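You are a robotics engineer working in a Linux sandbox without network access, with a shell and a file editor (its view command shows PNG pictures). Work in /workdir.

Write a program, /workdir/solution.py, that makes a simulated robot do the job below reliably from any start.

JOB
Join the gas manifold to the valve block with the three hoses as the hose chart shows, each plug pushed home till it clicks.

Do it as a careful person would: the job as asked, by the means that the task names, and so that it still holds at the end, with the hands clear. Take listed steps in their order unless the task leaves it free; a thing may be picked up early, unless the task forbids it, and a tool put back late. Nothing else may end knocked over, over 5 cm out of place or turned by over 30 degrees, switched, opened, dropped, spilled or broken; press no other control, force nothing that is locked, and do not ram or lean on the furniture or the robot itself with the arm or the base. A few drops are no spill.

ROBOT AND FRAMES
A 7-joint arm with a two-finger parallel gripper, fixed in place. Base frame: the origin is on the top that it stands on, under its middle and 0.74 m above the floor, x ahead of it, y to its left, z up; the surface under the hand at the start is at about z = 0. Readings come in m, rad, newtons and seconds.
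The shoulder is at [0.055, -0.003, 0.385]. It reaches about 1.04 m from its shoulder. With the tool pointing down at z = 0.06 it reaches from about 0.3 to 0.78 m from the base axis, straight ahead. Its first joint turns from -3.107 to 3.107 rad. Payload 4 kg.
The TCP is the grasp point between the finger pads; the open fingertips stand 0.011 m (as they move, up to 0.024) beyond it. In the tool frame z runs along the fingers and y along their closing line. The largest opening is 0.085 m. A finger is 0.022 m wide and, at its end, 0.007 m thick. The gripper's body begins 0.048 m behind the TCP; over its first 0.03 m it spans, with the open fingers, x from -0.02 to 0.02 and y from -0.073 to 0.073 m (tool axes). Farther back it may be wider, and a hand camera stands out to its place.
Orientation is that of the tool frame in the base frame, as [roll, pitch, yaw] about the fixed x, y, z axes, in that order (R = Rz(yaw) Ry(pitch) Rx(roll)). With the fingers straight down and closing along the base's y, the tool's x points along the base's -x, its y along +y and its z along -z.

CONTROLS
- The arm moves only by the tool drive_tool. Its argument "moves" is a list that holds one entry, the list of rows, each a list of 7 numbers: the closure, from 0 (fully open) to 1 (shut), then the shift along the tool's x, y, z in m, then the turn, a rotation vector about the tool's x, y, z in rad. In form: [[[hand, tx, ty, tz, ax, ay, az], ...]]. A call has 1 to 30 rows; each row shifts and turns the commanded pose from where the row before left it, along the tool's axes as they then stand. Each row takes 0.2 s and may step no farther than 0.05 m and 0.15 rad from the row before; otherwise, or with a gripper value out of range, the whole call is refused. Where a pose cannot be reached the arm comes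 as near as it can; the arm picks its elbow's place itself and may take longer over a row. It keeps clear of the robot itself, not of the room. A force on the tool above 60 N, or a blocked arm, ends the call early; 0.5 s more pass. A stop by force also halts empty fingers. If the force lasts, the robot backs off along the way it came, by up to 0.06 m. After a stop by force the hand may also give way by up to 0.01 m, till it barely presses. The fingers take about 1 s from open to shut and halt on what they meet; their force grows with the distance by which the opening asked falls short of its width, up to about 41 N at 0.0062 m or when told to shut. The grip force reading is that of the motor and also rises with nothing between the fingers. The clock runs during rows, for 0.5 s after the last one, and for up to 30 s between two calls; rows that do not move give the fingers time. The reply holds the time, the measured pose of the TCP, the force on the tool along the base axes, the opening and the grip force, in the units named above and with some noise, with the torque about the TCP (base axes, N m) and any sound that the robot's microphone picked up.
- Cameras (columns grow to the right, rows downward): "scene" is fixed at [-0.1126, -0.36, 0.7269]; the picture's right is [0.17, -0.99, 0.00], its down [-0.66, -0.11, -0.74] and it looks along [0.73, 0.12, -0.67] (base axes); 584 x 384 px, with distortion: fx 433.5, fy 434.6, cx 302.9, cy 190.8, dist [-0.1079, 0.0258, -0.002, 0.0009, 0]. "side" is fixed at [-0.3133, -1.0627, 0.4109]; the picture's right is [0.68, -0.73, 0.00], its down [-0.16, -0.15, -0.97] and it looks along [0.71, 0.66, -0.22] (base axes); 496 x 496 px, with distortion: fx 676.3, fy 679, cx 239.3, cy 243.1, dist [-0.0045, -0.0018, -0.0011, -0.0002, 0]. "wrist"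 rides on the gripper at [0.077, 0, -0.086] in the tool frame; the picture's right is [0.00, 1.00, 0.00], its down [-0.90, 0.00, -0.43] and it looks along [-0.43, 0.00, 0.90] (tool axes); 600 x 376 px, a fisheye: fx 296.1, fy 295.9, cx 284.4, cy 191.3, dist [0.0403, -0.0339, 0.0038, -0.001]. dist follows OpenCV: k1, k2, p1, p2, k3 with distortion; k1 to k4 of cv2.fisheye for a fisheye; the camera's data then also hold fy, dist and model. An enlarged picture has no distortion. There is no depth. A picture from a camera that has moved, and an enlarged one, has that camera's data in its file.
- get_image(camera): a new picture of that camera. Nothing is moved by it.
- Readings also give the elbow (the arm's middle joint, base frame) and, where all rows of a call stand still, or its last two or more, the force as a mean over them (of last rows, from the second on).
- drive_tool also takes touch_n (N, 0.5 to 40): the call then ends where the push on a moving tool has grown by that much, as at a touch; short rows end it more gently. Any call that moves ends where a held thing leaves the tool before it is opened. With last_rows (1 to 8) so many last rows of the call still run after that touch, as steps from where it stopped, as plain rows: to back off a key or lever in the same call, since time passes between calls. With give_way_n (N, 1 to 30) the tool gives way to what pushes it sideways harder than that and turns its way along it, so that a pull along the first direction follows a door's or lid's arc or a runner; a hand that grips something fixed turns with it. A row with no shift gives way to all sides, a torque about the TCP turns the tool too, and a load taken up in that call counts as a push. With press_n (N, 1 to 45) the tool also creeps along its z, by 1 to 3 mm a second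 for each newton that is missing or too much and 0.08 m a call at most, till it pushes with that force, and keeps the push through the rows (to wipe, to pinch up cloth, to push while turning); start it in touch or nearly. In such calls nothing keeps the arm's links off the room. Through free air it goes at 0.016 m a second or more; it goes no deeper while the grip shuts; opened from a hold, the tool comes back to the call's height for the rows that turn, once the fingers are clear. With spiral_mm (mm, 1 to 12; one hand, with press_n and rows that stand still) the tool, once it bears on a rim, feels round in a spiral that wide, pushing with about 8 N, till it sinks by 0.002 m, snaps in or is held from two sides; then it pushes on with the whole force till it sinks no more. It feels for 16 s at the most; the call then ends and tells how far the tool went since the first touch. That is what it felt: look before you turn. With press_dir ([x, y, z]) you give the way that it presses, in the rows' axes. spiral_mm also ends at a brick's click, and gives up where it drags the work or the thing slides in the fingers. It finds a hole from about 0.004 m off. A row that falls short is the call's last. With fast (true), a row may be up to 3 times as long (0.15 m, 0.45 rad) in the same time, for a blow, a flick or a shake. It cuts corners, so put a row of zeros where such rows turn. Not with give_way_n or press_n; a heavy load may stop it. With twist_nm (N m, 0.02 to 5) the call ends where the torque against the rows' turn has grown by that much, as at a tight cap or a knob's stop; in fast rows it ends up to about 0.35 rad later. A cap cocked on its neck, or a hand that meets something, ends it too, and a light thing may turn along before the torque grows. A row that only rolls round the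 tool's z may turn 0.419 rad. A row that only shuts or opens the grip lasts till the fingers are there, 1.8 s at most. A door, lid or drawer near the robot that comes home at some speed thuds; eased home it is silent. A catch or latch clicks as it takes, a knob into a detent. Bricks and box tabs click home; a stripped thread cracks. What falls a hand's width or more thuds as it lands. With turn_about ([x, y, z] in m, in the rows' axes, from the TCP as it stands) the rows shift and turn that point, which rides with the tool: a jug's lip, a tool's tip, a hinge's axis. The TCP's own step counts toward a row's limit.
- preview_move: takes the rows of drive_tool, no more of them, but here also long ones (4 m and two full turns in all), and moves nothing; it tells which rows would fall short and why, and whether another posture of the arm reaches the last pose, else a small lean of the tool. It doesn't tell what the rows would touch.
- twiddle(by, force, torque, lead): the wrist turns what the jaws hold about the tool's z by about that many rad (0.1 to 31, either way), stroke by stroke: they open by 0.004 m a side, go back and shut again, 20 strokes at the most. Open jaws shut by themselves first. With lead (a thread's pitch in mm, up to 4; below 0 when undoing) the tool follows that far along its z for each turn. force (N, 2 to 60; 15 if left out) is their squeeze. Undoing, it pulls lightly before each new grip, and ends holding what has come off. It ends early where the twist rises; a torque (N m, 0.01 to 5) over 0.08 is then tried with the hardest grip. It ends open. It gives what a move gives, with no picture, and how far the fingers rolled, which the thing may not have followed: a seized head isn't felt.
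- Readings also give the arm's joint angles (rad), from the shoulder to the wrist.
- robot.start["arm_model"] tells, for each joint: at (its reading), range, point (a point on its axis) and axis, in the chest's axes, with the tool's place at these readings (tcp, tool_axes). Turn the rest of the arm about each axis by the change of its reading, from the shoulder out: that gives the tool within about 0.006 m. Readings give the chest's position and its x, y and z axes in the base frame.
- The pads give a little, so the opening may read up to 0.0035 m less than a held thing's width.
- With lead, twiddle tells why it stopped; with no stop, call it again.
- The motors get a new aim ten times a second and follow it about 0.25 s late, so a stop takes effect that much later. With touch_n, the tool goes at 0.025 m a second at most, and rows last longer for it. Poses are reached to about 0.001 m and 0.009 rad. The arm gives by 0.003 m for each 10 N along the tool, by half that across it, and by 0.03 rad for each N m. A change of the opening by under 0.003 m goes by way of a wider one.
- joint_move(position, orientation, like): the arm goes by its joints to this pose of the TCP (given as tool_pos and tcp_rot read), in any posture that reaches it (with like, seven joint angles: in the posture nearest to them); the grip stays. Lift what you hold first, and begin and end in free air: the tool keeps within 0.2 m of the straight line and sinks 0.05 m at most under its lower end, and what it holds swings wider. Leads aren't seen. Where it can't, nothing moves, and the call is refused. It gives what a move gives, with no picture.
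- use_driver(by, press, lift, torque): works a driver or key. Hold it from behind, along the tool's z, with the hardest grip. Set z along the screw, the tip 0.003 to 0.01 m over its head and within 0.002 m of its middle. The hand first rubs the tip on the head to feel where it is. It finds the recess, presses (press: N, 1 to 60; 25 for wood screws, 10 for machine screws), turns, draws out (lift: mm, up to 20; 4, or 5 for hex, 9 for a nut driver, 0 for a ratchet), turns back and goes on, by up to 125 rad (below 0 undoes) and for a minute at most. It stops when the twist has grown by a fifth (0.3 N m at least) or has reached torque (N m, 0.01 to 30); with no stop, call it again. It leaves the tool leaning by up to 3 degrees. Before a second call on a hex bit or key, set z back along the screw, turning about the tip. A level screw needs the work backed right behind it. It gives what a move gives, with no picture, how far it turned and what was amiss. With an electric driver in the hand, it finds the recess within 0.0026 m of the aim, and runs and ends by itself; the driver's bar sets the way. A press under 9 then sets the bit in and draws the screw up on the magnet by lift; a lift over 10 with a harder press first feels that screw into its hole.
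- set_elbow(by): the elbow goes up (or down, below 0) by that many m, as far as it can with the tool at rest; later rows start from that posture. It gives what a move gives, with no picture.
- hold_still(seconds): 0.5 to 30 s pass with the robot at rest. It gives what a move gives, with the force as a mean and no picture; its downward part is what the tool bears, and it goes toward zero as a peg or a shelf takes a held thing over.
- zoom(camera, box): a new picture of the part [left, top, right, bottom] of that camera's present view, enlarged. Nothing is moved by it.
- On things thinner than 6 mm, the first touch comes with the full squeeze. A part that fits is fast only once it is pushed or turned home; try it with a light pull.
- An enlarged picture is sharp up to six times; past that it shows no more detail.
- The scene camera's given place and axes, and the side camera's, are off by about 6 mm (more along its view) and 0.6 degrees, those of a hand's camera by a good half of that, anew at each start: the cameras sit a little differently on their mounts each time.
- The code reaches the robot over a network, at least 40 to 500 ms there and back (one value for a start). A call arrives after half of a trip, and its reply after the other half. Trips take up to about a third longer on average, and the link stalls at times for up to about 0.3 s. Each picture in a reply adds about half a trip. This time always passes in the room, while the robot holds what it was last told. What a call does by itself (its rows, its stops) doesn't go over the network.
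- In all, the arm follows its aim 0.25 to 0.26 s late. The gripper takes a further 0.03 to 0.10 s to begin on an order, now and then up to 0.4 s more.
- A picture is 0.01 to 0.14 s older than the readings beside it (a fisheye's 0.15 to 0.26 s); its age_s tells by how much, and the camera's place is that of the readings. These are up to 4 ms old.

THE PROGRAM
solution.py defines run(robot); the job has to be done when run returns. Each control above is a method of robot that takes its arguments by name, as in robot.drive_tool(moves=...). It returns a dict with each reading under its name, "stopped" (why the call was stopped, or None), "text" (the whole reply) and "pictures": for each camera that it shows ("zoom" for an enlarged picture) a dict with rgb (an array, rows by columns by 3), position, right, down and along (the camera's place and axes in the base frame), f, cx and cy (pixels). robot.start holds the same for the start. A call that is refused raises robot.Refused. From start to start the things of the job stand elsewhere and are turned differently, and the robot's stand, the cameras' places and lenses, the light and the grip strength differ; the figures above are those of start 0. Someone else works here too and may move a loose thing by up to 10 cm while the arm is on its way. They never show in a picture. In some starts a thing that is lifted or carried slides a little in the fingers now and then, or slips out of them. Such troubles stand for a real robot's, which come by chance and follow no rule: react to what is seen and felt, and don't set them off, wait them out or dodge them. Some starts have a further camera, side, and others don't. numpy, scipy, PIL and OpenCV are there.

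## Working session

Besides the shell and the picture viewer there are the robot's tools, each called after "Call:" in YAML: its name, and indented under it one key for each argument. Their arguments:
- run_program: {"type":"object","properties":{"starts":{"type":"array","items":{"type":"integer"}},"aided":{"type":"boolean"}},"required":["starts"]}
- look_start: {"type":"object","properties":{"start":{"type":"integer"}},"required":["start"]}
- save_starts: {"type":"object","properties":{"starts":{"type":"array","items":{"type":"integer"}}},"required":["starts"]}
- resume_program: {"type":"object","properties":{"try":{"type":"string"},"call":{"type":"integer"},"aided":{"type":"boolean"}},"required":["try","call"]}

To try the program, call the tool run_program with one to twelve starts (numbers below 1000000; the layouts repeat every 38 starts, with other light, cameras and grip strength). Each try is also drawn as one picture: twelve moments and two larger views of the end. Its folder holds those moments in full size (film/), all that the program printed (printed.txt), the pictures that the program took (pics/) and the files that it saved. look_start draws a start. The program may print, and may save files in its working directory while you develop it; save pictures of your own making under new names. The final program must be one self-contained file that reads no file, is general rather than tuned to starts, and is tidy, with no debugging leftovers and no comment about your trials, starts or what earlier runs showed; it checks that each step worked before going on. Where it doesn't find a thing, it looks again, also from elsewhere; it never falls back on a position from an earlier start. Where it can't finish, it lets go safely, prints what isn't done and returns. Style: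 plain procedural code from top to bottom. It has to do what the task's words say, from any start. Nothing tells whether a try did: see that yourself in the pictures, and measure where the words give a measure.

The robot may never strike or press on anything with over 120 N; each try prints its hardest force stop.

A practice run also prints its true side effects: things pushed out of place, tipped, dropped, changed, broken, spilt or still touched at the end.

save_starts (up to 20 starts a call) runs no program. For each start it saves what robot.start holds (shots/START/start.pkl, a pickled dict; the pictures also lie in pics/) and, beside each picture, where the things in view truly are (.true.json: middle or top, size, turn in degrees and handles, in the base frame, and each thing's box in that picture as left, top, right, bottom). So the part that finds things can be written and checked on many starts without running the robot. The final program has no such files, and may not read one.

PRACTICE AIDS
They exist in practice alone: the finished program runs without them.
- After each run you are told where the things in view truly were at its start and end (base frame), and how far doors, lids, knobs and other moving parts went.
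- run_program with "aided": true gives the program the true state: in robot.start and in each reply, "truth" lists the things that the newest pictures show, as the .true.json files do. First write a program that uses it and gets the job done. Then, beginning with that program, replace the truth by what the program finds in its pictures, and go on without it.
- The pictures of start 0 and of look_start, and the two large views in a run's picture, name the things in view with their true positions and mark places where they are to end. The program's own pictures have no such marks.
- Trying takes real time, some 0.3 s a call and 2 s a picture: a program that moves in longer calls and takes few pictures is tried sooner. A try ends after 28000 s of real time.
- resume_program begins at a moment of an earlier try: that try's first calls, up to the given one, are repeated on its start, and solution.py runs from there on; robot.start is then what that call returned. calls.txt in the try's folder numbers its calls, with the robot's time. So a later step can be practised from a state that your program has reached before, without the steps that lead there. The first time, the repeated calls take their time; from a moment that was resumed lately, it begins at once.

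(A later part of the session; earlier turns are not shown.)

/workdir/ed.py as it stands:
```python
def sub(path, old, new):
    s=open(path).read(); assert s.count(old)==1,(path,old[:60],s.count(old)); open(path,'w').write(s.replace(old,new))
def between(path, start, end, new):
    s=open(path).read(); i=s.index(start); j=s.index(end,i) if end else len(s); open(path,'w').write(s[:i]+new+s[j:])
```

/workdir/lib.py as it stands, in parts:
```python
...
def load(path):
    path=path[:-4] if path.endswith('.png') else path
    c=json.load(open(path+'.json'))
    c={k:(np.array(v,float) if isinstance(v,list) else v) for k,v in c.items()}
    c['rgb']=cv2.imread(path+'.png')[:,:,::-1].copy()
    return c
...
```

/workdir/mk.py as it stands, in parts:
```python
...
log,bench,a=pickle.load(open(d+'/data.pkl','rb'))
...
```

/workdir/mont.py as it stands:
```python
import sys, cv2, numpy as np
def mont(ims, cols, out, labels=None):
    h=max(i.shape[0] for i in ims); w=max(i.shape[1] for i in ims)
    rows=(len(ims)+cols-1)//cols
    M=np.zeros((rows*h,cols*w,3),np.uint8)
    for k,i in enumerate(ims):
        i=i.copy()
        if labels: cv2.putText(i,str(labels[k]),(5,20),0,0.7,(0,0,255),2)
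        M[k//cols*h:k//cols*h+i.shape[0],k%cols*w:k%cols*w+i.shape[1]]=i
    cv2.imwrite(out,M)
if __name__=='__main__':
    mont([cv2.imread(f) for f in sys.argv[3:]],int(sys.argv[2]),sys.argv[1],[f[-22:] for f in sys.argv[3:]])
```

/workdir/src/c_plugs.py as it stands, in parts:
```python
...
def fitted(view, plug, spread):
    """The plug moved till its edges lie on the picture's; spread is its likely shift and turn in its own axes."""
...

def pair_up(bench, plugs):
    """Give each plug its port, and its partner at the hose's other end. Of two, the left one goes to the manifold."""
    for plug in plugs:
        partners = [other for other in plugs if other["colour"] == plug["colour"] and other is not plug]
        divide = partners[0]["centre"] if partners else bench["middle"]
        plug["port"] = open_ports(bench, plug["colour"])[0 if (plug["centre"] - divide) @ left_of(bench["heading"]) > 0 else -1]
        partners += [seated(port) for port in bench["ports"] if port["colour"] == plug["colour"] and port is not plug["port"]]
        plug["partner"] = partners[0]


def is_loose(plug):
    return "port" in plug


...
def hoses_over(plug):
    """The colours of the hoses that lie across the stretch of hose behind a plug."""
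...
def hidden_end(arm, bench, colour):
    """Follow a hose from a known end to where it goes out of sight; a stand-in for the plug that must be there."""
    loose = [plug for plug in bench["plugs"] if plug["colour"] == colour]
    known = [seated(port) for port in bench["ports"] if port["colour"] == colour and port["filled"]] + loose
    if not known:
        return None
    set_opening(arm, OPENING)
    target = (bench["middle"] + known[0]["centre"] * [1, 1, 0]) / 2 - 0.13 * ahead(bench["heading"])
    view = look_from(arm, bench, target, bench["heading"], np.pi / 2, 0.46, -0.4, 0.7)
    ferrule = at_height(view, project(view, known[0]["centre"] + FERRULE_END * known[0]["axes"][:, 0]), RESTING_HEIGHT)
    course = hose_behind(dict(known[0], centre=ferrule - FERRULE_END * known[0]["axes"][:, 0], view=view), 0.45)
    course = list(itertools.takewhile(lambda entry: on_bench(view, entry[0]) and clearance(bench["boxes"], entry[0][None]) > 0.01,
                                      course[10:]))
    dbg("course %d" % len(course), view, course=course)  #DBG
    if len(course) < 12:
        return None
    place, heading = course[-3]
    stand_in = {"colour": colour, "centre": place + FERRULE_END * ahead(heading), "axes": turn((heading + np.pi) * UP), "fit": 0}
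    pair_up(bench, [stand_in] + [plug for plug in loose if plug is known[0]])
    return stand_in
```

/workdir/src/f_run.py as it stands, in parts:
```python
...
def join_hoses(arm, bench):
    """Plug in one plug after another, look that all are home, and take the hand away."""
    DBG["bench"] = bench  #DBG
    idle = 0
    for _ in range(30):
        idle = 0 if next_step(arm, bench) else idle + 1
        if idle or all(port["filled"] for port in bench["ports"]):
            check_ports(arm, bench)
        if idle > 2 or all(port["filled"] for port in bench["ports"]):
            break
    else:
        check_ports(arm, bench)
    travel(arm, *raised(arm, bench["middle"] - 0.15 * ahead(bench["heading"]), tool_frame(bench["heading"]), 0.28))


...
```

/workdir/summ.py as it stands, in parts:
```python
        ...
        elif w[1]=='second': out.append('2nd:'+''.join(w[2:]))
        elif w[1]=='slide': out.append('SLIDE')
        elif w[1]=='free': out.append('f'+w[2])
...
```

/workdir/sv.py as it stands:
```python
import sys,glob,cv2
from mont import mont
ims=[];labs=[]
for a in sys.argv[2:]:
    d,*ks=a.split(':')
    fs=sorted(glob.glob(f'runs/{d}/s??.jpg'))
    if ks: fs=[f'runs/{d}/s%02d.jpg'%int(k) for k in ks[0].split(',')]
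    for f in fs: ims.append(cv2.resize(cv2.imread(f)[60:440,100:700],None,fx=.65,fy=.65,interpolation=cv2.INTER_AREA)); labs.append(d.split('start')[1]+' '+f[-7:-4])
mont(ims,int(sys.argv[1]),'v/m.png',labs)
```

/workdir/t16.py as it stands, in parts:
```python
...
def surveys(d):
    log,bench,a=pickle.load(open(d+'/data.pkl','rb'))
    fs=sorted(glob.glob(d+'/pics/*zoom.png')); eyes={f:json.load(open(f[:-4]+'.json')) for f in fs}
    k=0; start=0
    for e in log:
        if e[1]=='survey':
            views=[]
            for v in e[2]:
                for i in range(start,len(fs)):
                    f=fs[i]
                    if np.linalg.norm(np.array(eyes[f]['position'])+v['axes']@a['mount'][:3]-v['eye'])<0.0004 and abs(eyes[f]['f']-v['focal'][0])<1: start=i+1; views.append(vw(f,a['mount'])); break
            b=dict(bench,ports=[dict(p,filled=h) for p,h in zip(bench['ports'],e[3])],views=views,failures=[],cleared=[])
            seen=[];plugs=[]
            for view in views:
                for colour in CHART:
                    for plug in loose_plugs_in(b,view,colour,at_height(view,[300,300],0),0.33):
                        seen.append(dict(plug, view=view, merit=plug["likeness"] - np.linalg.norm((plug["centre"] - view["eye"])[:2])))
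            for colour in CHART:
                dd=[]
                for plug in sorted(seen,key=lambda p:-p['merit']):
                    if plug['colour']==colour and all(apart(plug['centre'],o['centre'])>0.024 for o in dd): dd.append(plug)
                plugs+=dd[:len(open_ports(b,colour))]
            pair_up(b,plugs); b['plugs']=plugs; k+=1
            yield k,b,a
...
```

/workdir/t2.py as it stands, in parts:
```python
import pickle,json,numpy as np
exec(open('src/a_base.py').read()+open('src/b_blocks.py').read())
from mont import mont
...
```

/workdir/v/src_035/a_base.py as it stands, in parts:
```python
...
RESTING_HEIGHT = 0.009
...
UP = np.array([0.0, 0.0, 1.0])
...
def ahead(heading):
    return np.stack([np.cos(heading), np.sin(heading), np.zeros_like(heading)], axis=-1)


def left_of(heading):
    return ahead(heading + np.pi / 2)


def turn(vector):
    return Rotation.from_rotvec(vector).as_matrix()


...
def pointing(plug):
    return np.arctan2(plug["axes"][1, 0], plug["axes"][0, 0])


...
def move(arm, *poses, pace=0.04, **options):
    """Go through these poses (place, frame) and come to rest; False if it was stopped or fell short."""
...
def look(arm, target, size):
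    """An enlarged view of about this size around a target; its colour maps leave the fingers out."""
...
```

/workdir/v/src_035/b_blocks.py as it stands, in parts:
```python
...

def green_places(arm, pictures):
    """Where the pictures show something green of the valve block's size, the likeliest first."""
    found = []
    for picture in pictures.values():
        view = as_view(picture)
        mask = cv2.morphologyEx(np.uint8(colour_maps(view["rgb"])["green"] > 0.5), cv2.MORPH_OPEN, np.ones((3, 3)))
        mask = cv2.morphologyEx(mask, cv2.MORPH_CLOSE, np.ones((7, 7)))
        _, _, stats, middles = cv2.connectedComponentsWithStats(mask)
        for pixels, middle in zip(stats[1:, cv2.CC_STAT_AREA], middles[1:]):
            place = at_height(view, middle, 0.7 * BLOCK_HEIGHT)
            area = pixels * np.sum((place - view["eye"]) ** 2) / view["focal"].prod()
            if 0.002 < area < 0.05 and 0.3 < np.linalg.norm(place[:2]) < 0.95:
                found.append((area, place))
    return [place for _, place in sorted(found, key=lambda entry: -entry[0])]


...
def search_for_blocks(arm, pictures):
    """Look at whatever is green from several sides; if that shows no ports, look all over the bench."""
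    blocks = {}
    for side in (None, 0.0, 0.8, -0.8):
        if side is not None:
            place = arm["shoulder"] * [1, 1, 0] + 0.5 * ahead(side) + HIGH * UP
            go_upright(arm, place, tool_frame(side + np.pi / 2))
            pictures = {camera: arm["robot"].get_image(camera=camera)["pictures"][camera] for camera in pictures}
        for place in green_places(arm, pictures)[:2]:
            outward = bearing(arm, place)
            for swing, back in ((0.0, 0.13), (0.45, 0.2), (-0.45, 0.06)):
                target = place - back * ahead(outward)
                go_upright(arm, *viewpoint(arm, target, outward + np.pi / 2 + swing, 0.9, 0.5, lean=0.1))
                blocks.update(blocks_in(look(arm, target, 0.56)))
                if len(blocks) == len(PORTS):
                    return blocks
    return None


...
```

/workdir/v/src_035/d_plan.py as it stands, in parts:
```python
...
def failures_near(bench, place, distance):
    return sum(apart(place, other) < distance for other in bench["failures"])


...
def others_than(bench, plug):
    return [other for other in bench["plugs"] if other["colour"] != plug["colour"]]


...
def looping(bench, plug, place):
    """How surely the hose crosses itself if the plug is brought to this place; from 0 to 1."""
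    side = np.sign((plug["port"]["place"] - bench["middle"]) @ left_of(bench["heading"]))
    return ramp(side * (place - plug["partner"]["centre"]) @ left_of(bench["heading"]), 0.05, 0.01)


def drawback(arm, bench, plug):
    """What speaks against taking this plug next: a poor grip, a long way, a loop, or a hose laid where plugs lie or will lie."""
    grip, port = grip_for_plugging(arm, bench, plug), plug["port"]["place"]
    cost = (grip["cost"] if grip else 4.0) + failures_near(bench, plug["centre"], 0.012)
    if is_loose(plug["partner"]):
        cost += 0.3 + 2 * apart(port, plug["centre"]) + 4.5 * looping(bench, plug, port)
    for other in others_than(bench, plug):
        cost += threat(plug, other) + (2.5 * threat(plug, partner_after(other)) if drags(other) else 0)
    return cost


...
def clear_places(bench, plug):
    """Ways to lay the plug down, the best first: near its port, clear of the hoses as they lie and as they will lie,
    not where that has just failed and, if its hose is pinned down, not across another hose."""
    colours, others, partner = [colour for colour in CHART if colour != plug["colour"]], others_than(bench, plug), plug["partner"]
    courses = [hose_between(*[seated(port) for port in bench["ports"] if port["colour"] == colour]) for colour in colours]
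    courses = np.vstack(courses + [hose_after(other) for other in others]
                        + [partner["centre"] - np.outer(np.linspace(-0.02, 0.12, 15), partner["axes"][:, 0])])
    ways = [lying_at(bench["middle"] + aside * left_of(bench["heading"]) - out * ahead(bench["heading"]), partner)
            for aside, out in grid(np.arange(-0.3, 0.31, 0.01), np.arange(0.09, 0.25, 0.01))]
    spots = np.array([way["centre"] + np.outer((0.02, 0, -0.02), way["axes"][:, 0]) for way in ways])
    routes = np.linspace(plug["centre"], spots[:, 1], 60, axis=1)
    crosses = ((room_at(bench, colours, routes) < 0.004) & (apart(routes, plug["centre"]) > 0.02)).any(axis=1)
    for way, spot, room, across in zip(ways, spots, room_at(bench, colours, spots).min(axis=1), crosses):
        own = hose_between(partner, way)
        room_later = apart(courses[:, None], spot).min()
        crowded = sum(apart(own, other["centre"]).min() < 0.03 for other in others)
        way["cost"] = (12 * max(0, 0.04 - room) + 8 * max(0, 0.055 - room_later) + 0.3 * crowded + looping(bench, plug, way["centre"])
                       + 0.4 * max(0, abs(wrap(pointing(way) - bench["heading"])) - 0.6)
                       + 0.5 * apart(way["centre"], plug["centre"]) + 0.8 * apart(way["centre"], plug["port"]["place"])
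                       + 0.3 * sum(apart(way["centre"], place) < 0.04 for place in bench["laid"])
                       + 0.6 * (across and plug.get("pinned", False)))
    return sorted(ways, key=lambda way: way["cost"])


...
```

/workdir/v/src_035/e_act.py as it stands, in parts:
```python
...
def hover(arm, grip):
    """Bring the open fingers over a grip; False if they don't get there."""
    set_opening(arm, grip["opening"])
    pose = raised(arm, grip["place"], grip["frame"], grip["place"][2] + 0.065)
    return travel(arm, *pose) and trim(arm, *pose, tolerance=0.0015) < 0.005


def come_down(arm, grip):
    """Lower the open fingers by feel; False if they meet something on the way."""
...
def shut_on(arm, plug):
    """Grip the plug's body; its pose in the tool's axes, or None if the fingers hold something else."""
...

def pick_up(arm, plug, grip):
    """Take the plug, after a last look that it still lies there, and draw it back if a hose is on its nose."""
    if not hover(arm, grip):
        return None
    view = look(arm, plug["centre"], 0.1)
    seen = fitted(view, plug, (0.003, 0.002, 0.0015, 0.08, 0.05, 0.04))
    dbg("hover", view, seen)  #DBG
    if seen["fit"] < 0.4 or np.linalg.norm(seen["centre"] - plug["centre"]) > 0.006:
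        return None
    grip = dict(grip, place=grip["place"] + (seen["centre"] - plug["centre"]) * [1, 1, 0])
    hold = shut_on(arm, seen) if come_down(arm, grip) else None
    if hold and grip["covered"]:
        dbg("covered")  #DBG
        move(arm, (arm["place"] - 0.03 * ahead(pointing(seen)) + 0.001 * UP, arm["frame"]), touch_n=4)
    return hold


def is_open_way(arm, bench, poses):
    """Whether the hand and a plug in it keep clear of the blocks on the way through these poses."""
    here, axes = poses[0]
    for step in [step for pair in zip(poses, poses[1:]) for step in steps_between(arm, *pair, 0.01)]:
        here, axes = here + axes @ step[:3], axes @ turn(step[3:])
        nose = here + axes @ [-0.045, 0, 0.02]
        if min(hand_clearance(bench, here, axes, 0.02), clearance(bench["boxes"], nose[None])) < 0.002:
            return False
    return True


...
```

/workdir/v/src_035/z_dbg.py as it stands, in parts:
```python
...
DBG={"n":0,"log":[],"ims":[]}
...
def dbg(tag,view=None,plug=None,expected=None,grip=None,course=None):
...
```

```bash
cd /workdir && python3 - <<'E'
from ed import *
sub('src/c_plugs.py','''    pair_up(bench, plugs)
    bench["plugs"] = plugs
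''','''    for plug in plugs:
        plug["under"] = hoses_over(plug)
    pair_up(bench, plugs)
    bench["plugs"] = plugs
''')
sub('src/c_plugs.py','''"axes": turn((heading + np.pi) * UP), "fit": 0}''','''"axes": turn((heading + np.pi) * UP),
                "fit": 0, "under": []}''')
d='src/d_plan.py'
sub(d,'def drawback(arm, bench, plug):','''def knotting(bench, plug, place):
    """Whether bringing the plug to this place sweeps a loose end that lies on its hose past that end's seated partner."""
    for other in others_than(bench, plug):
        row = list([plug["centre"], other["centre"], other["partner"]["centre"], place] @ left_of(bench["heading"]))
        if other["colour"] in plug["under"] and not is_loose(other["partner"]) and sorted(row) in (row, row[::-1]):
            return True
    return False


def drawback(arm, bench, plug):''')
sub(d,'''a poor grip, a long way, a loop, or a hose laid where plugs lie or will lie."""''','''a poor grip, a long way, a loop, a knot, or a hose laid where plugs
    lie or will lie."""''')
sub(d,'''failures_near(bench, plug["centre"], 0.012)
    if is_loose''','''failures_near(bench, plug["centre"], 0.012) + 4 * knotting(bench, plug, port)
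    if is_loose''')
sub(d,'''        way["cost"] = (12 * max(0, 0.04 - room) + 8 * max(0, 0.055 - room_later) + 0.3 * crowded + looping(bench, plug, way["centre"])
''','''        way["cost"] = (12 * max(0, 0.04 - room) + 8 * max(0, 0.055 - room_later) + 0.3 * crowded
                       + looping(bench, plug, way["centre"]) + knotting(bench, plug, way["centre"])
''')
sub('t16.py',"pair_up(b,plugs);","[p.update(under=hoses_over(p)) for p in plugs]; b['laid']=[]; pair_up(b,plugs);")
E
grep -n "survey 5" runs/035_start105/log.txt | cut -c1-100; awk '$2>245 && $2<275' runs/035_start105/calls.txt;  python3 mk.py runs/035_start105 v/b3.py
```

```text
30:275 survey 5 (2 views) yel(0.01 0.08) l1.00 c2.5 blu(0.19 0.15) l1.00 c5.1 blu(0.13 0.08) l1.00 c
144 253.0 s drive_tool
145 253.8 s drive_tool
146 253.9 s zoom
147 257.2 s drive_tool
148 258.2 s drive_tool
149 262.8 s drive_tool
150 263.8 s drive_tool
151 264.8 s drive_tool
152 269.6 s drive_tool
153 271.2 s drive_tool
154 272.0 s drive_tool
155 272.1 s zoom
156 274.6 s drive_tool
```

Call:
resume_program:
  try: "035_start105"
  call: 152

```text
start 105: the program ran to its end; ended at 439 s after 91 calls; force stops 0; side effects: none; picture: runs/036_start105/film.png
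truly, at the start (base frame, m): blue hose middle [0.764, -0.03, 0.006]; blue plug middle [0.765, 0.115, 0.009], turned -19.0 degrees; blue plug middle [0.857, 0.079, 0.009], turned -21.0 degrees; black hose middle [0.309, 0.034, 0.004]; black plug middle [0.32, 0.178, 0.009], turned -25.0 degrees; black plug middle [0.411, 0.136, 0.009], turned -25.0 degrees; yellow hose middle [0.687, -0.081, 0.006]; yellow plug middle [0.57, 0.004, 0.009], turned 34.0 degrees; yellow plug middle [0.653, 0.057, 0.01], turned 37.0 degrees; hose chart middle [0.657, 0.39, 0.161], turned -3.0 degrees
truly, at the end (base frame, m): blue hose middle [0.595, 0.052, 0.032]; blue plug middle [0.436, 0.159, 0.045], turned 3.0 degrees; blue plug middle [0.725, 0.158, 0.045], turned 0.0 degrees; black hose middle [0.551, 0.057, 0.029]; black plug middle [0.49, 0.158, 0.045], turned 0.0 degrees; black plug middle [0.669, 0.158, 0.045], turned -3.0 degrees; yellow hose middle [0.638, 0.042, 0.033]; yellow plug middle [0.545, 0.159, 0.045], turned -1.0 degrees; yellow plug middle [0.78, 0.159, 0.045], turned -2.0 degrees; hose chart middle [0.657, 0.39, 0.161], turned -3.0 degrees
[True, True, True, True, True, True]
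takes 3 failed 0 parks 0 shifts 0 pushes 3 surveys 3 contorted 0 port looks 0
```

```bash
cd /workdir && python3 summ.py 036; python3 sv.py 4 036_start105
```

```text
036_start105 yel>SHI(0.01,0.07,1) blu>OXY(0.13,0.08,-48) blu>PLA(0.20,0.14,-74)
```

View /workdir/v/m.png

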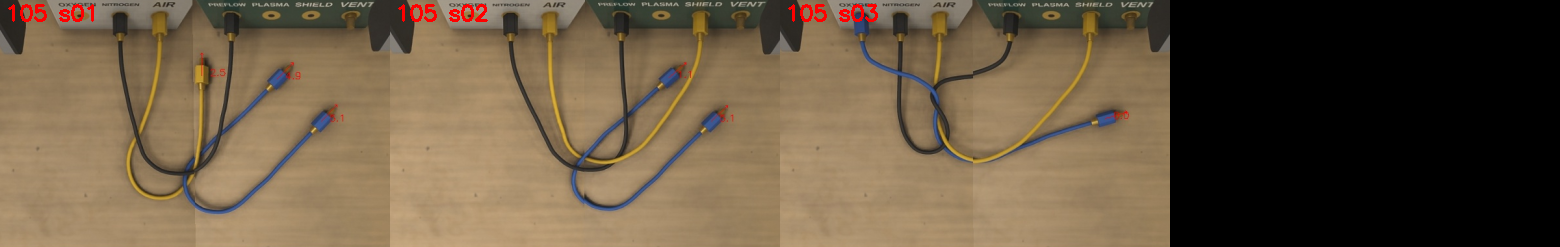

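```bash
cd /workdir && grep -B4 failed runs/035_start118/log.txt | cut -c1-140 | grep -v "^--" | head -40; python3 - <<'E'
import re,cv2
from mont import mont
L=open('/workdir/runs/035_start118/log.txt').read().splitlines()
ks=[]
for i,l in enumerate(L):
    if 'failed' in l:
        ks+= [int(re.search(r'#(\d+)',x)[1]) for x in L[i-3:i] if '#' in x][-2:]
print(ks)
mont([cv2.resize(cv2.imread('/workdir/runs/035_start118/d%03d.jpg'%k),(330,330)) for k in ks[:10]],5,'v/m.png')
E
```

```text
161 close l1.00 0.65/0.57 yellow uv(-0.130 0.085) h49 fit 0.65 #9
161 take yellow to AIR cost 0.32 open 0.032 yellow uv(-0.130 0.085) h49 fit 0.65 #10
168 hover yellow uv(-0.130 0.084) h49 fit 0.72 #11
   176 *  | stopped in row 2: the force on the tool changed by as much as was aske | f1 
176 failed: hold False gap 0.0325 stopped stopped in row 2: the force on the tool changed by as much as was asked; the commanded pose now li
688 survey 12 (6 views) yel(-0.01 0.05) l0.48 c0.0 bla(-0.00 0.07) l0.98 c0.0
693 close l0.67 0.63/0.55 black uv(-0.003 0.078) h16 fit 0.63 #41
693 take black to NITROGEN cost 0.00 open 0.036 black uv(-0.003 0.078) h16 fit 0.63 #42
699 hover black uv(-0.005 0.072) h16 fit 0.65 #43
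699 failed: hold False gap 0.037 stopped None
736 close l0.52 0.57/0.49 yellow uv(-0.008 0.049) h19 fit 0.57 #44
736 take yellow to AIR cost 0.05 open 0.036 yellow uv(-0.008 0.049) h19 fit 0.57 #45
743 hover yellow uv(-0.008 0.047) h19 fit 0.42 #46
760 hand yellow uv(-0.063 0.074) h-4 fit 0.40 d(-14.8 -0.2 1.4) r(-7 -22 -5) gap 0.0206 #47
760 failed: hold True gap 0.0206 stopped None
787 survey 14 (2 views) yel(-0.05 0.10) l0.51 c1.0 bla(-0.03 0.12) l1.00 c0.0
791 close l0.98 0.62/0.56 black uv(-0.034 0.123) h35 fit 0.62 #48
791 take black to NITROGEN cost 0.00 open 0.036 black uv(-0.034 0.123) h35 fit 0.62 #49
798 hover black uv(-0.037 0.118) h35 fit 0.66 #50
798 failed: hold False gap 0.0359 stopped None
844 survey 16 (2 views) yel(-0.05 0.10) l0.53 c1.0 bla(-0.03 0.12) l1.00 c1.0
849 close l0.54 0.56/0.50 yellow uv(-0.051 0.100) h40 fit 0.56 #55
849 take yellow to AIR cost 0.13 open 0.036 yellow uv(-0.051 0.100) h40 fit 0.56 #56
857 hover yellow uv(-0.051 0.100) h37 fit 0.38 #57
857 failed: hold False gap 0.0357 stopped None
872 survey 17 (2 views) yel(-0.05 0.10) l0.50 c2.0 bla(-0.03 0.12) l1.00 c1.0
876 close l1.00 0.62/0.55 black uv(-0.034 0.123) h35 fit 0.62 #58
876 take black to NITROGEN cost 0.00 open 0.036 black uv(-0.034 0.123) h35 fit 0.62 #59
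882 hover black uv(-0.036 0.118) h34 fit 0.67 #60
882 failed: hold False gap 0.0364 stopped None
897 survey 18 (2 views) yel(-0.05 0.10) l0.52 c2.0 bla(-0.03 0.12) l1.00 c2.0
902 close l0.54 0.55/0.50 yellow uv(-0.051 0.100) h40 fit 0.55 #61
902 take yellow to AIR cost 0.21 open 0.036 yellow uv(-0.051 0.100) h40 fit 0.55 #62
909 hover yellow uv(-0.051 0.100) h38 fit 0.39 #63
909 failed: hold False gap 0.0364 stopped None
[10, 11, 42, 43, 46, 47, 49, 50, 56, 57, 59, 60, 62, 63]
```

View /workdir/v/m.png

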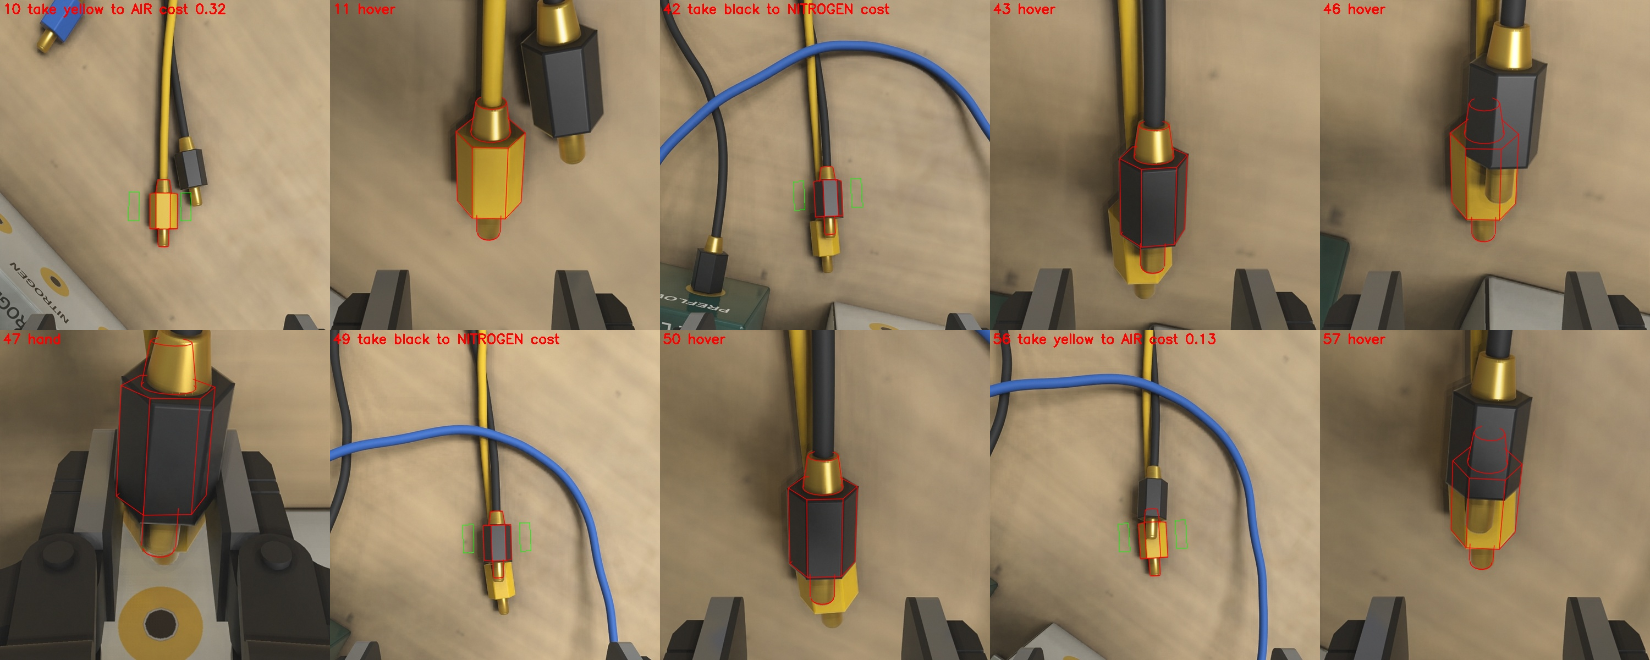

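```bash
cd /workdir && cat > t22.py <<'E'
from dev import *
R=[]
for d in sorted(glob.glob('runs/03[045]_start*')):
    log,b,a=pickle.load(open(d+'/data.pkl','rb'))
    for e,f in zip(log,log[1:]):
        if f[1]=='hover' and e[1][:4] in('take','park'):
            v1,p1,v2,p2=e[2],e[3],f[2],f[3]
            A=np.c_[p1['centre']-v1['eye'],v2['eye']-p2['centre']]
            s,res=np.linalg.lstsq(A,v2['eye']-v1['eye'],rcond=None)[:2]
            c=v1['eye']+s[0]*A[:,0]
            ang=np.degrees(np.arccos(-A[:,0]@A[:,1]/np.linalg.norm(A,axis=0).prod()))
            R.append((c[2]*1000,np.sqrt(res[0])*1000,np.linalg.norm(p1['centre']-p2['centre'])*1000,ang,p2['fit'],p1['centre'][2]*1000,p2['centre'][2]*1000,d[5:],f[0]))
X=np.array([r[:7] for r in R]); print(len(X)); print(np.percentile(X,[1,10,50,90,99],axis=0).round(1))
for r in R:
    if abs(r[0]-9)>4.5 or r[2]>3.5: print(np.round(r[:7],1),r[7:])
E
python3 t22.py
```

```text
217
[[ 8.6  0.   0.4  9.1  0.4  8.4  6.7]
 [ 9.2  0.   0.7 23.9  0.7  8.6  7.4]
 [ 9.8  0.2  1.1 33.3  0.7  8.9  8.5]
 [10.8  0.5  2.2 34.4  0.7  9.   9.1]
 [24.4  0.9  9.2 37.5  0.7  9.4 15.9]]
[ 2.6  7.5  8.1 26.7  0.2  9.   6.7] ('035_start105', 43)
[23.9  0.   9.1 37.7  0.7  9.1 15.5] ('035_start118', 43)
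[24.8  0.2  9.2 35.9  0.7  9.3 16. ] ('035_start118', 50)
[24.7  0.1  9.3 35.4  0.7  9.1 16.1] ('035_start118', 54)
[24.5  0.2  9.2 35.3  0.7  9.4 16.9] ('035_start118', 60)
```

```bash
cd /workdir && python3 - <<'E'
from ed import *
e='src/e_act.py'
between(e,'def pick_up(arm, plug, grip):','def is_open_way(','''def perched_at(plug, seen):
    """Where a plug is if two sightings agree that it lies on top of something; else None."""
    eye, other_eye = plug["view"]["eye"], seen["view"]["eye"]
    sights = np.column_stack([plug["centre"] - eye, other_eye - seen["centre"]])
    shares = np.linalg.lstsq(sights, other_eye - eye, rcond=None)[0]
    centre = eye + shares[0] * sights[:, 0]
    agree = np.linalg.norm(eye + sights @ shares - other_eye) < 0.0015
    return centre if agree and 0.006 < centre[2] - RESTING_HEIGHT < 0.022 else None


def pick_up(arm, plug, grip):
    """Take the plug, after a last look that it still lies there, and draw it back if a hose is on its nose."""
    if not hover(arm, grip):
        return None
    view = look(arm, plug["centre"], 0.1)
    seen = fitted(view, dict(plug, view=view), (0.003, 0.002, 0.0015, 0.08, 0.05, 0.04))
    dbg("hover", view, seen)  #DBG
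    perch = perched_at(plug, seen)
    if seen["fit"] < 0.4 or (perch is None and np.linalg.norm(seen["centre"] - plug["centre"]) > 0.006):
        return None
    if perch is None:
        change = (seen["centre"] - plug["centre"]) * [1, 1, 0]
    else:
        change, seen["centre"] = perch - plug["centre"], perch
        dbg("perched %.3f" % perch[2])  #DBG
    hold = shut_on(arm, seen) if come_down(arm, dict(grip, place=grip["place"] + change)) else None
    if hold and grip["covered"]:
        dbg("covered")  #DBG
        move(arm, (arm["place"] - 0.03 * ahead(pointing(seen)) + 0.001 * UP, arm["frame"]), touch_n=4)
    return hold


''')
sub('src/f_run.py','range(30)','range(36)')
sub('src/b_blocks.py','def green_places(arm, pictures):','def green_places(pictures):')
sub('src/b_blocks.py','green_places(arm, pictures)[:2]','green_places(pictures)[:2]')
sub('summ.py',"        elif w[1]=='slide'","        elif w[1]=='perched': out.append('PERCH'+w[2])\n        elif w[1]=='slide'")
E
awk '$2>652 && $2<672' runs/035_start118/calls.txt;  python3 mk.py runs/035_start118 v/b3.py
```

```text
310 654.9 s drive_tool
311 656.3 s drive_tool
312 657.5 s drive_tool
313 658.7 s drive_tool
314 664.6 s drive_tool
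315 666.6 s drive_tool
316 667.6 s drive_tool
317 667.9 s zoom
318 670.6 s drive_tool
319 671.6 s drive_tool
320 671.9 s zoom
```

Call:
resume_program:
  try: "035_start118"
  call: 314

```text
start 118: the program ran to its end; ended at 1114 s after 232 calls; force stops 0; side effects: gh yellow hose is still touched; picture: runs/037_start118/film.png
truly, at the start (base frame, m): blue hose middle [0.702, -0.32, 0.004]; blue plug middle [0.625, -0.198, 0.009], turned 12.0 degrees; blue plug middle [0.722, -0.177, 0.009], turned 12.0 degrees; black hose middle [0.418, -0.314, 0.004]; black plug middle [0.4, -0.171, 0.009], turned -13.0 degrees; black plug middle [0.498, -0.193, 0.009], turned -14.0 degrees; yellow hose middle [0.533, -0.26, 0.007]; yellow plug middle [0.446, -0.144, 0.01], turned 20.0 degrees; yellow plug middle [0.551, -0.114, 0.009], turned 12.0 degrees
truly, at the end (base frame, m): blue hose middle [0.583, -0.198, 0.084]; blue plug middle [0.436, -0.091, 0.045], turned 2.0 degrees; blue plug middle [0.724, -0.092, 0.045], turned -2.0 degrees; black hose middle [0.606, -0.209, 0.069]; black plug middle [0.491, -0.092, 0.045], turned 1.0 degrees; black plug middle [0.67, -0.092, 0.044], turned -1.0 degrees; yellow hose middle [0.678, -0.223, 0.106]; yellow plug middle [0.639, -0.189, 0.122], turned -33.0 degrees; yellow plug middle [0.779, -0.092, 0.045], turned -2.0 degrees; hose chart middle [0.575, 0.128, 0.161], turned -1.0 degrees
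[True, True, False, True, True, True]
takes 1 failed 0 parks 0 shifts 8 pushes 1 surveys 9 contorted 0 port looks 0
```

```bash
cd /workdir && python3 summ.py 037; for s in 109 123 132; do grep " port " runs/035_start$s/log.txt | awk '{printf "%s:%s ", $6, $7}'; echo; done; python3 sv.py 4 035_start118:1,2,3,4,5,6,7,8 035_start132:1,4,5,6,7,8,9,10
```

```text
037_start118 bla>NIT(-0.00,0.08,16) PERCH0.023 COV SHIFT@758:yel(-0.05,0.02,-40)o0.065 f0.114 touch@778 to(-0.02,0.09,37)c0.13 THUD@803 SHIFT@818:yel(0.06,0.09,-59)o0.047 f0.108 NOHOSE SHIFT@862:yel(0.05,0.09,-58)o0.101 f0.054 NOHOSE SHIFT@903:yel(0.05,0.09,-59)o0.059 f0.096 NOHOSE SHIFT@942:yel(0.05,0.09,-59)o0.071 f0.084 NOHOSE SHIFT@985:yel(0.05,0.09,-61)o0.083 f0.078 NOHOSE SHIFT@1024:yel(0.05,0.09,-62)o0.101 f0.060 NOHOSE THUD@1050 SHIFT@1065:yel(-0.12,0.06,13)o0.065 f0.078 to(-0.03,0.13,47)c0.92 touch@1103 HOOKED@1103
1.0:blue 0.4:black -0.1:yellow 0.4:black 0.2:blue -0.1:yellow 0.4:blue 0.1:black -0.2:yellow 0.5:black 0.1:blue 0.3:yellow 
0.5:blue 0.3:black 1.5:yellow 0.7:black 0.0:blue -0.0:yellow 0.6:blue 0.2:black 0.4:yellow 0.5:black 0.1:blue -0.1:yellow 
0.1:blue 0.1:black 1.0:yellow -0.1:black 0.4:blue -0.2:yellow -0.0:blue -0.0:black 0.0:yellow -0.0:black 0.2:blue -0.1:yellow 
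```

View /workdir/v/m.png

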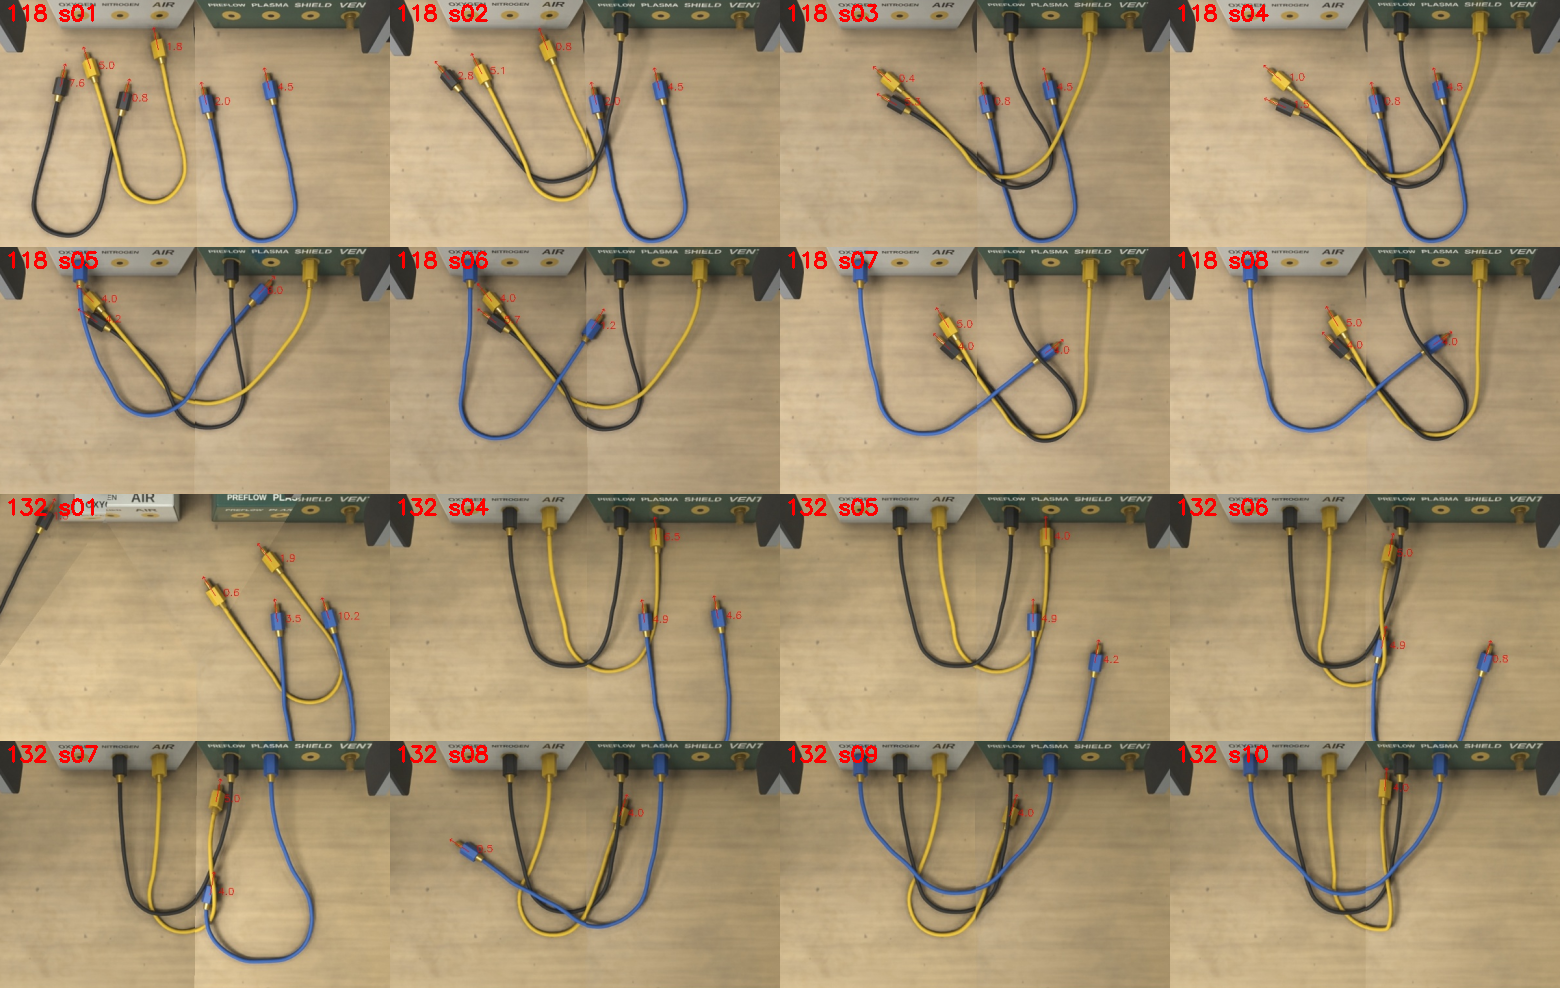

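```bash
cd /workdir && awk '$1>=755 && $1<=812' runs/037_start118/replies.txt | sed 's/j\[[^]]*\]//' | cut -c1-100; python3 - <<'E'
import re,cv2
from mont import mont
d='/workdir/runs/037_start118/'
ks=[int(re.search(r'#(\d+)',l)[1]) for l in open(d+'log.txt') if ' shift ' in l]
ims=[cv2.resize(cv2.imread(d+'s%02d.jpg'%k)[60:400,200:620],(400,324)) for k in (2,3,8,9)]+[cv2.resize(cv2.imread(d+'d%03d.jpg'%k),(400,400))[38:362] for k in (ks[0],ks[1],ks[6],ks[7])]
mont(ims,4,'v/m.png')
E
```

```text
756.6 p[0.551, -0.106, 0.204] f[0.0, 0.0, -0.0] g0.0850  |  | None
757.7 p[0.551, -0.106, 0.203] f[0.0, 0.0, 0.0] g0.0850  |  | None
762.2 p[0.52, -0.158, 0.09] f[-1.0, 1.0, 0.0] g0.0220  |  | None
763.4 p[0.523, -0.158, 0.09] f[-0.0, 0.0, 1.0] g0.0220  |  | None
766.2 p[0.522, -0.159, 0.048] f[0.0, -0.0, 1.0] g0.0220  |  | None
767.4 p[0.523, -0.158, 0.047] f[0.0, 0.0, 1.0] g0.0220  |  | None
769.3 p[0.523, -0.157, 0.025] f[0.0, 1.0, 2.0] g0.0220  |  | None
770.5 p[0.524, -0.158, 0.025] f[1.0, 0.0, -0.0] g0.0220  |  | None
771.7 p[0.523, -0.159, 0.025] f[2.0, 0.0, 2.0] g0.0215  |  | None
773.3 p[0.522, -0.159, 0.025] f[0.0, 1.0, 4.0] g0.0049  |  | None
777.5 p[0.508, -0.221, 0.05] f[1.0, 1.0, -0.0] g0.0049  |  | stopped in row 3: the force on the tool
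788.0 p[0.608, -0.198, 0.064] f[0.0, 0.0, -0.0] g0.0049  |  | None
791.1 p[0.629, -0.228, 0.025] f[0.0, 1.0, -0.0] g0.0049  |  | None
792.3 p[0.628, -0.228, 0.025] f[0.0, 1.0, 0.0] g0.0167  |  | None
793.5 p[0.628, -0.228, 0.046] f[-1.0, 0.0, 0.0] g0.0167  |  | None
800.1 p[0.627, -0.228, 0.182] f[0.0, 1.0, -1.0] g0.0170  |  | None
802.8 p[0.738, -0.193, 0.277] f[-0.0, 0.0, -1.0] g0.0849  | thud | None
803.8 p[0.738, -0.193, 0.277] f[-0.0, -0.0, 1.0] g0.0849  |  | None
807.0 p[0.478, -0.19, 0.275] f[-0.0, -0.0, -0.0] g0.0849  |  | None
808.0 p[0.479, -0.19, 0.274] f[-0.0, -0.0, -1.0] g0.0849  |  | None
811.8 p[0.682, -0.144, 0.154] f[-0.0, 0.0, 1.0] g0.0849  |  | None
```

View /workdir/v/m.png

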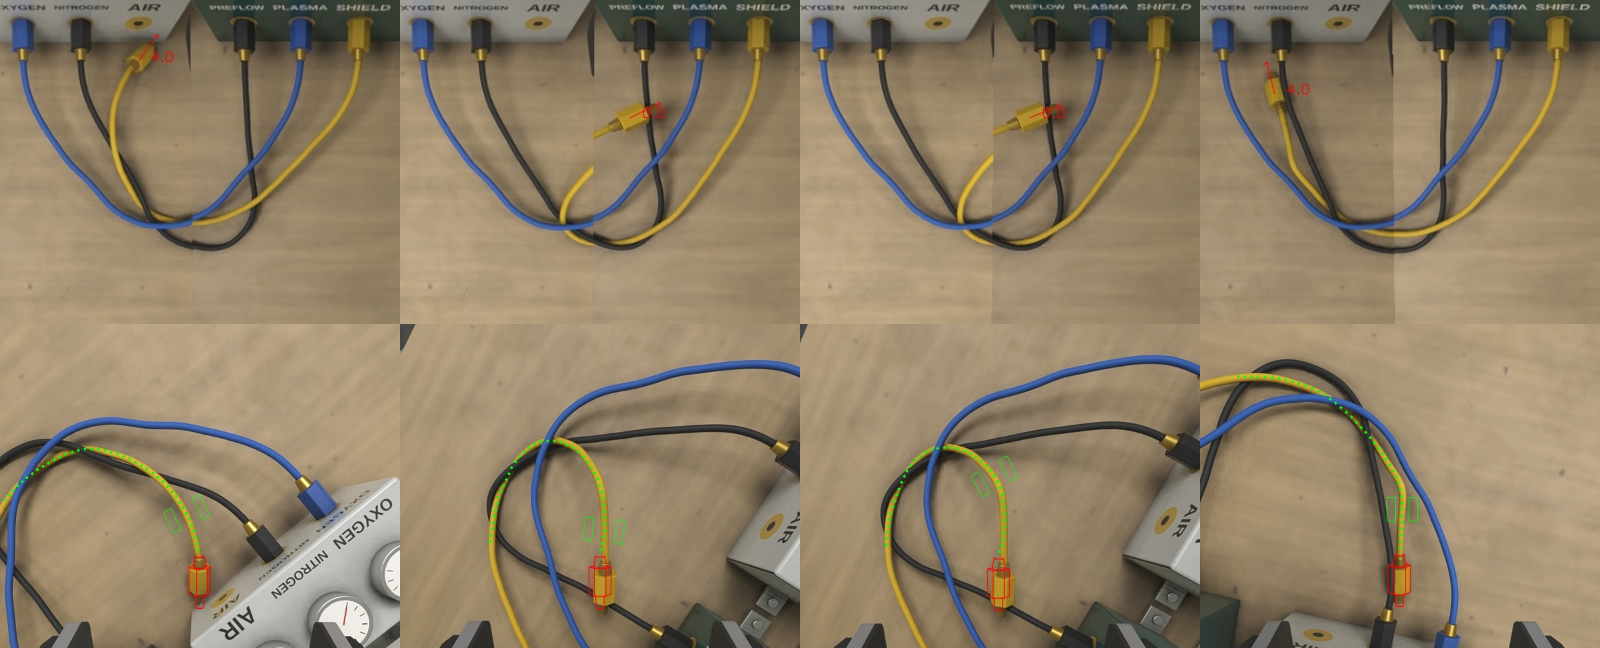

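```bash
cd /workdir && grep -l thud runs/0[23]*_start*/replies.txt | while read f; do echo "== $f"; grep -B5 thud $f | sed 's/j\[[^]]*\]//' | cut -c1-75 | head -6; done | tail -64; grep "hose not" runs/037_start118/log.txt
```

```text
== runs/022_start53/replies.txt
372.2 p[0.646, -0.316, 0.024] f[0.0, 1.0, 2.0] g0.0216  |  | None
374.0 p[0.646, -0.316, 0.024] f[-0.0, 2.0, 3.0] g0.0053  |  | None
385.4 p[0.554, -0.241, 0.045] f[2.0, 1.0, 1.0] g0.0053  |  | None
387.3 p[0.549, -0.249, 0.031] f[2.0, 2.0, 2.0] g0.0053  |  | stopped in row
388.4 p[0.548, -0.249, 0.031] f[2.0, 2.0, 2.0] g0.0172  |  | None
395.4 p[0.549, -0.248, 0.187] f[1.0, 0.0, 1.0] g0.0172  | thud | None
== runs/025_start53/replies.txt
395.4 p[0.549, -0.248, 0.187] f[0.0, -1.0, -0.0] g0.0171  | thud | None
--
429.4 p[0.595, -0.251, 0.048] f[-1.0, 1.0, -1.0] g0.0046  |  | None
437.2 p[0.545, -0.246, 0.053] f[-0.0, 2.0, 1.0] g0.0046  |  | None
439.3 p[0.533, -0.261, 0.027] f[1.0, 1.0, 0.0] g0.0046  |  | None
440.3 p[0.532, -0.262, 0.027] f[0.0, 1.0, 0.0] g0.0166  |  | None
== runs/026_start53/replies.txt
502.4 p[0.691, -0.241, 0.277] f[-0.0, -1.0, -0.0] g0.0852  | thud | None
== runs/030_start67/replies.txt
906.2 p[0.594, 0.056, 0.175] f[0.0, 0.0, -2.0] g0.0138  |  | stopped in row
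912.5 p[0.601, 0.062, 0.04] f[0.0, -1.0, 1.0] g0.0138  |  | None
919.0 p[0.599, 0.062, 0.177] f[-1.0, 1.0, -3.0] g0.0134  |  | stopped in ro
925.5 p[0.573, 0.078, 0.042] f[0.0, -2.0, 2.0] g0.0140  |  | None
932.1 p[0.573, 0.083, 0.183] f[1.0, 0.0, -3.0] g0.0141  |  | None
935.8 p[0.48, 0.055, 0.275] f[0.0, -1.0, -0.0] g0.0851  | thud | None
== runs/030_start69/replies.txt
371.0 p[0.218, 0.415, 0.036] f[-0.0, 0.0, 0.0] g0.0106  |  | None
381.2 p[0.3, 0.469, 0.045] f[-0.0, 0.0, -0.0] g0.0106  |  | None
383.0 p[0.315, 0.47, 0.024] f[-1.0, 1.0, 0.0] g0.0106  |  | None
384.1 p[0.315, 0.47, 0.024] f[-0.0, 0.0, 2.0] g0.0228  |  | None
385.1 p[0.316, 0.468, 0.043] f[-0.0, 0.0, 0.0] g0.0228  |  | None
391.6 p[0.316, 0.469, 0.184] f[0.0, 0.0, -1.0] g0.0228  | thud | None
== runs/035_start105/replies.txt
422.7 p[0.636, 0.075, 0.093] f[-5.0, 1.0, -2.0] g0.0055  |  | stopped in ro
426.1 p[0.637, 0.074, 0.031] f[-4.0, 1.0, 1.0] g0.0055  |  | None
427.6 p[0.638, 0.074, 0.031] f[-1.0, -1.0, 0.0] g0.0178  |  | None
428.6 p[0.639, 0.074, 0.05] f[-2.0, -1.0, 0.0] g0.0178  |  | None
434.5 p[0.637, 0.076, 0.171] f[-3.0, 0.0, -3.0] g0.0180  |  | stopped in ro
440.9 p[0.589, 0.084, 0.041] f[0.0, -0.0, 0.0] g0.0169  | thud | None
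== runs/035_start132/replies.txt
367.6 p[0.67, 0.109, 0.041] f[-0.0, 1.0, -0.0] g0.0051  |  | None
378.8 p[0.552, 0.104, 0.044] f[0.0, -0.0, -0.0] g0.0051  |  | None
380.9 p[0.548, 0.088, 0.025] f[1.0, 1.0, -0.0] g0.0051  |  | None
382.8 p[0.548, 0.089, 0.025] f[-0.0, 0.0, 0.0] g0.0174  |  | None
384.1 p[0.548, 0.089, 0.045] f[0.0, 1.0, 0.0] g0.0171  |  | None
390.8 p[0.548, 0.088, 0.183] f[0.0, 0.0, -0.0] g0.0171  | thud | None
== runs/037_start118/replies.txt
788.0 p[0.608, -0.198, 0.064] f[0.0, 0.0, -0.0] g0.0049  |  | None
791.1 p[0.629, -0.228, 0.025] f[0.0, 1.0, -0.0] g0.0049  |  | None
792.3 p[0.628, -0.228, 0.025] f[0.0, 1.0, 0.0] g0.0167  |  | None
793.5 p[0.628, -0.228, 0.046] f[-1.0, 0.0, 0.0] g0.0167  |  | None
800.1 p[0.627, -0.228, 0.182] f[0.0, 1.0, -1.0] g0.0170  |  | None
802.8 p[0.738, -0.193, 0.277] f[-0.0, 0.0, -1.0] g0.0849  | thud | None
835 hose not taken [-3.26563791e-07  1.80843065e-03  2.00000000e-04] 0.0022
877 hose not taken [1.62306323e-04 7.09216749e-05 4.00000000e-04] 0.0018
914 hose not taken [0.000399   0.00072891 0.        ] 0.0022
958 hose not taken [-1.19336494e-03  7.17383879e-04  3.46944695e-18] 0.0015
998 hose not taken [ 0.00091184 -0.00027588  0.0002    ] 0.002
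1038 hose not taken [-1.68338624e-04  1.78407061e-05  3.00000000e-04] 0.0025
```

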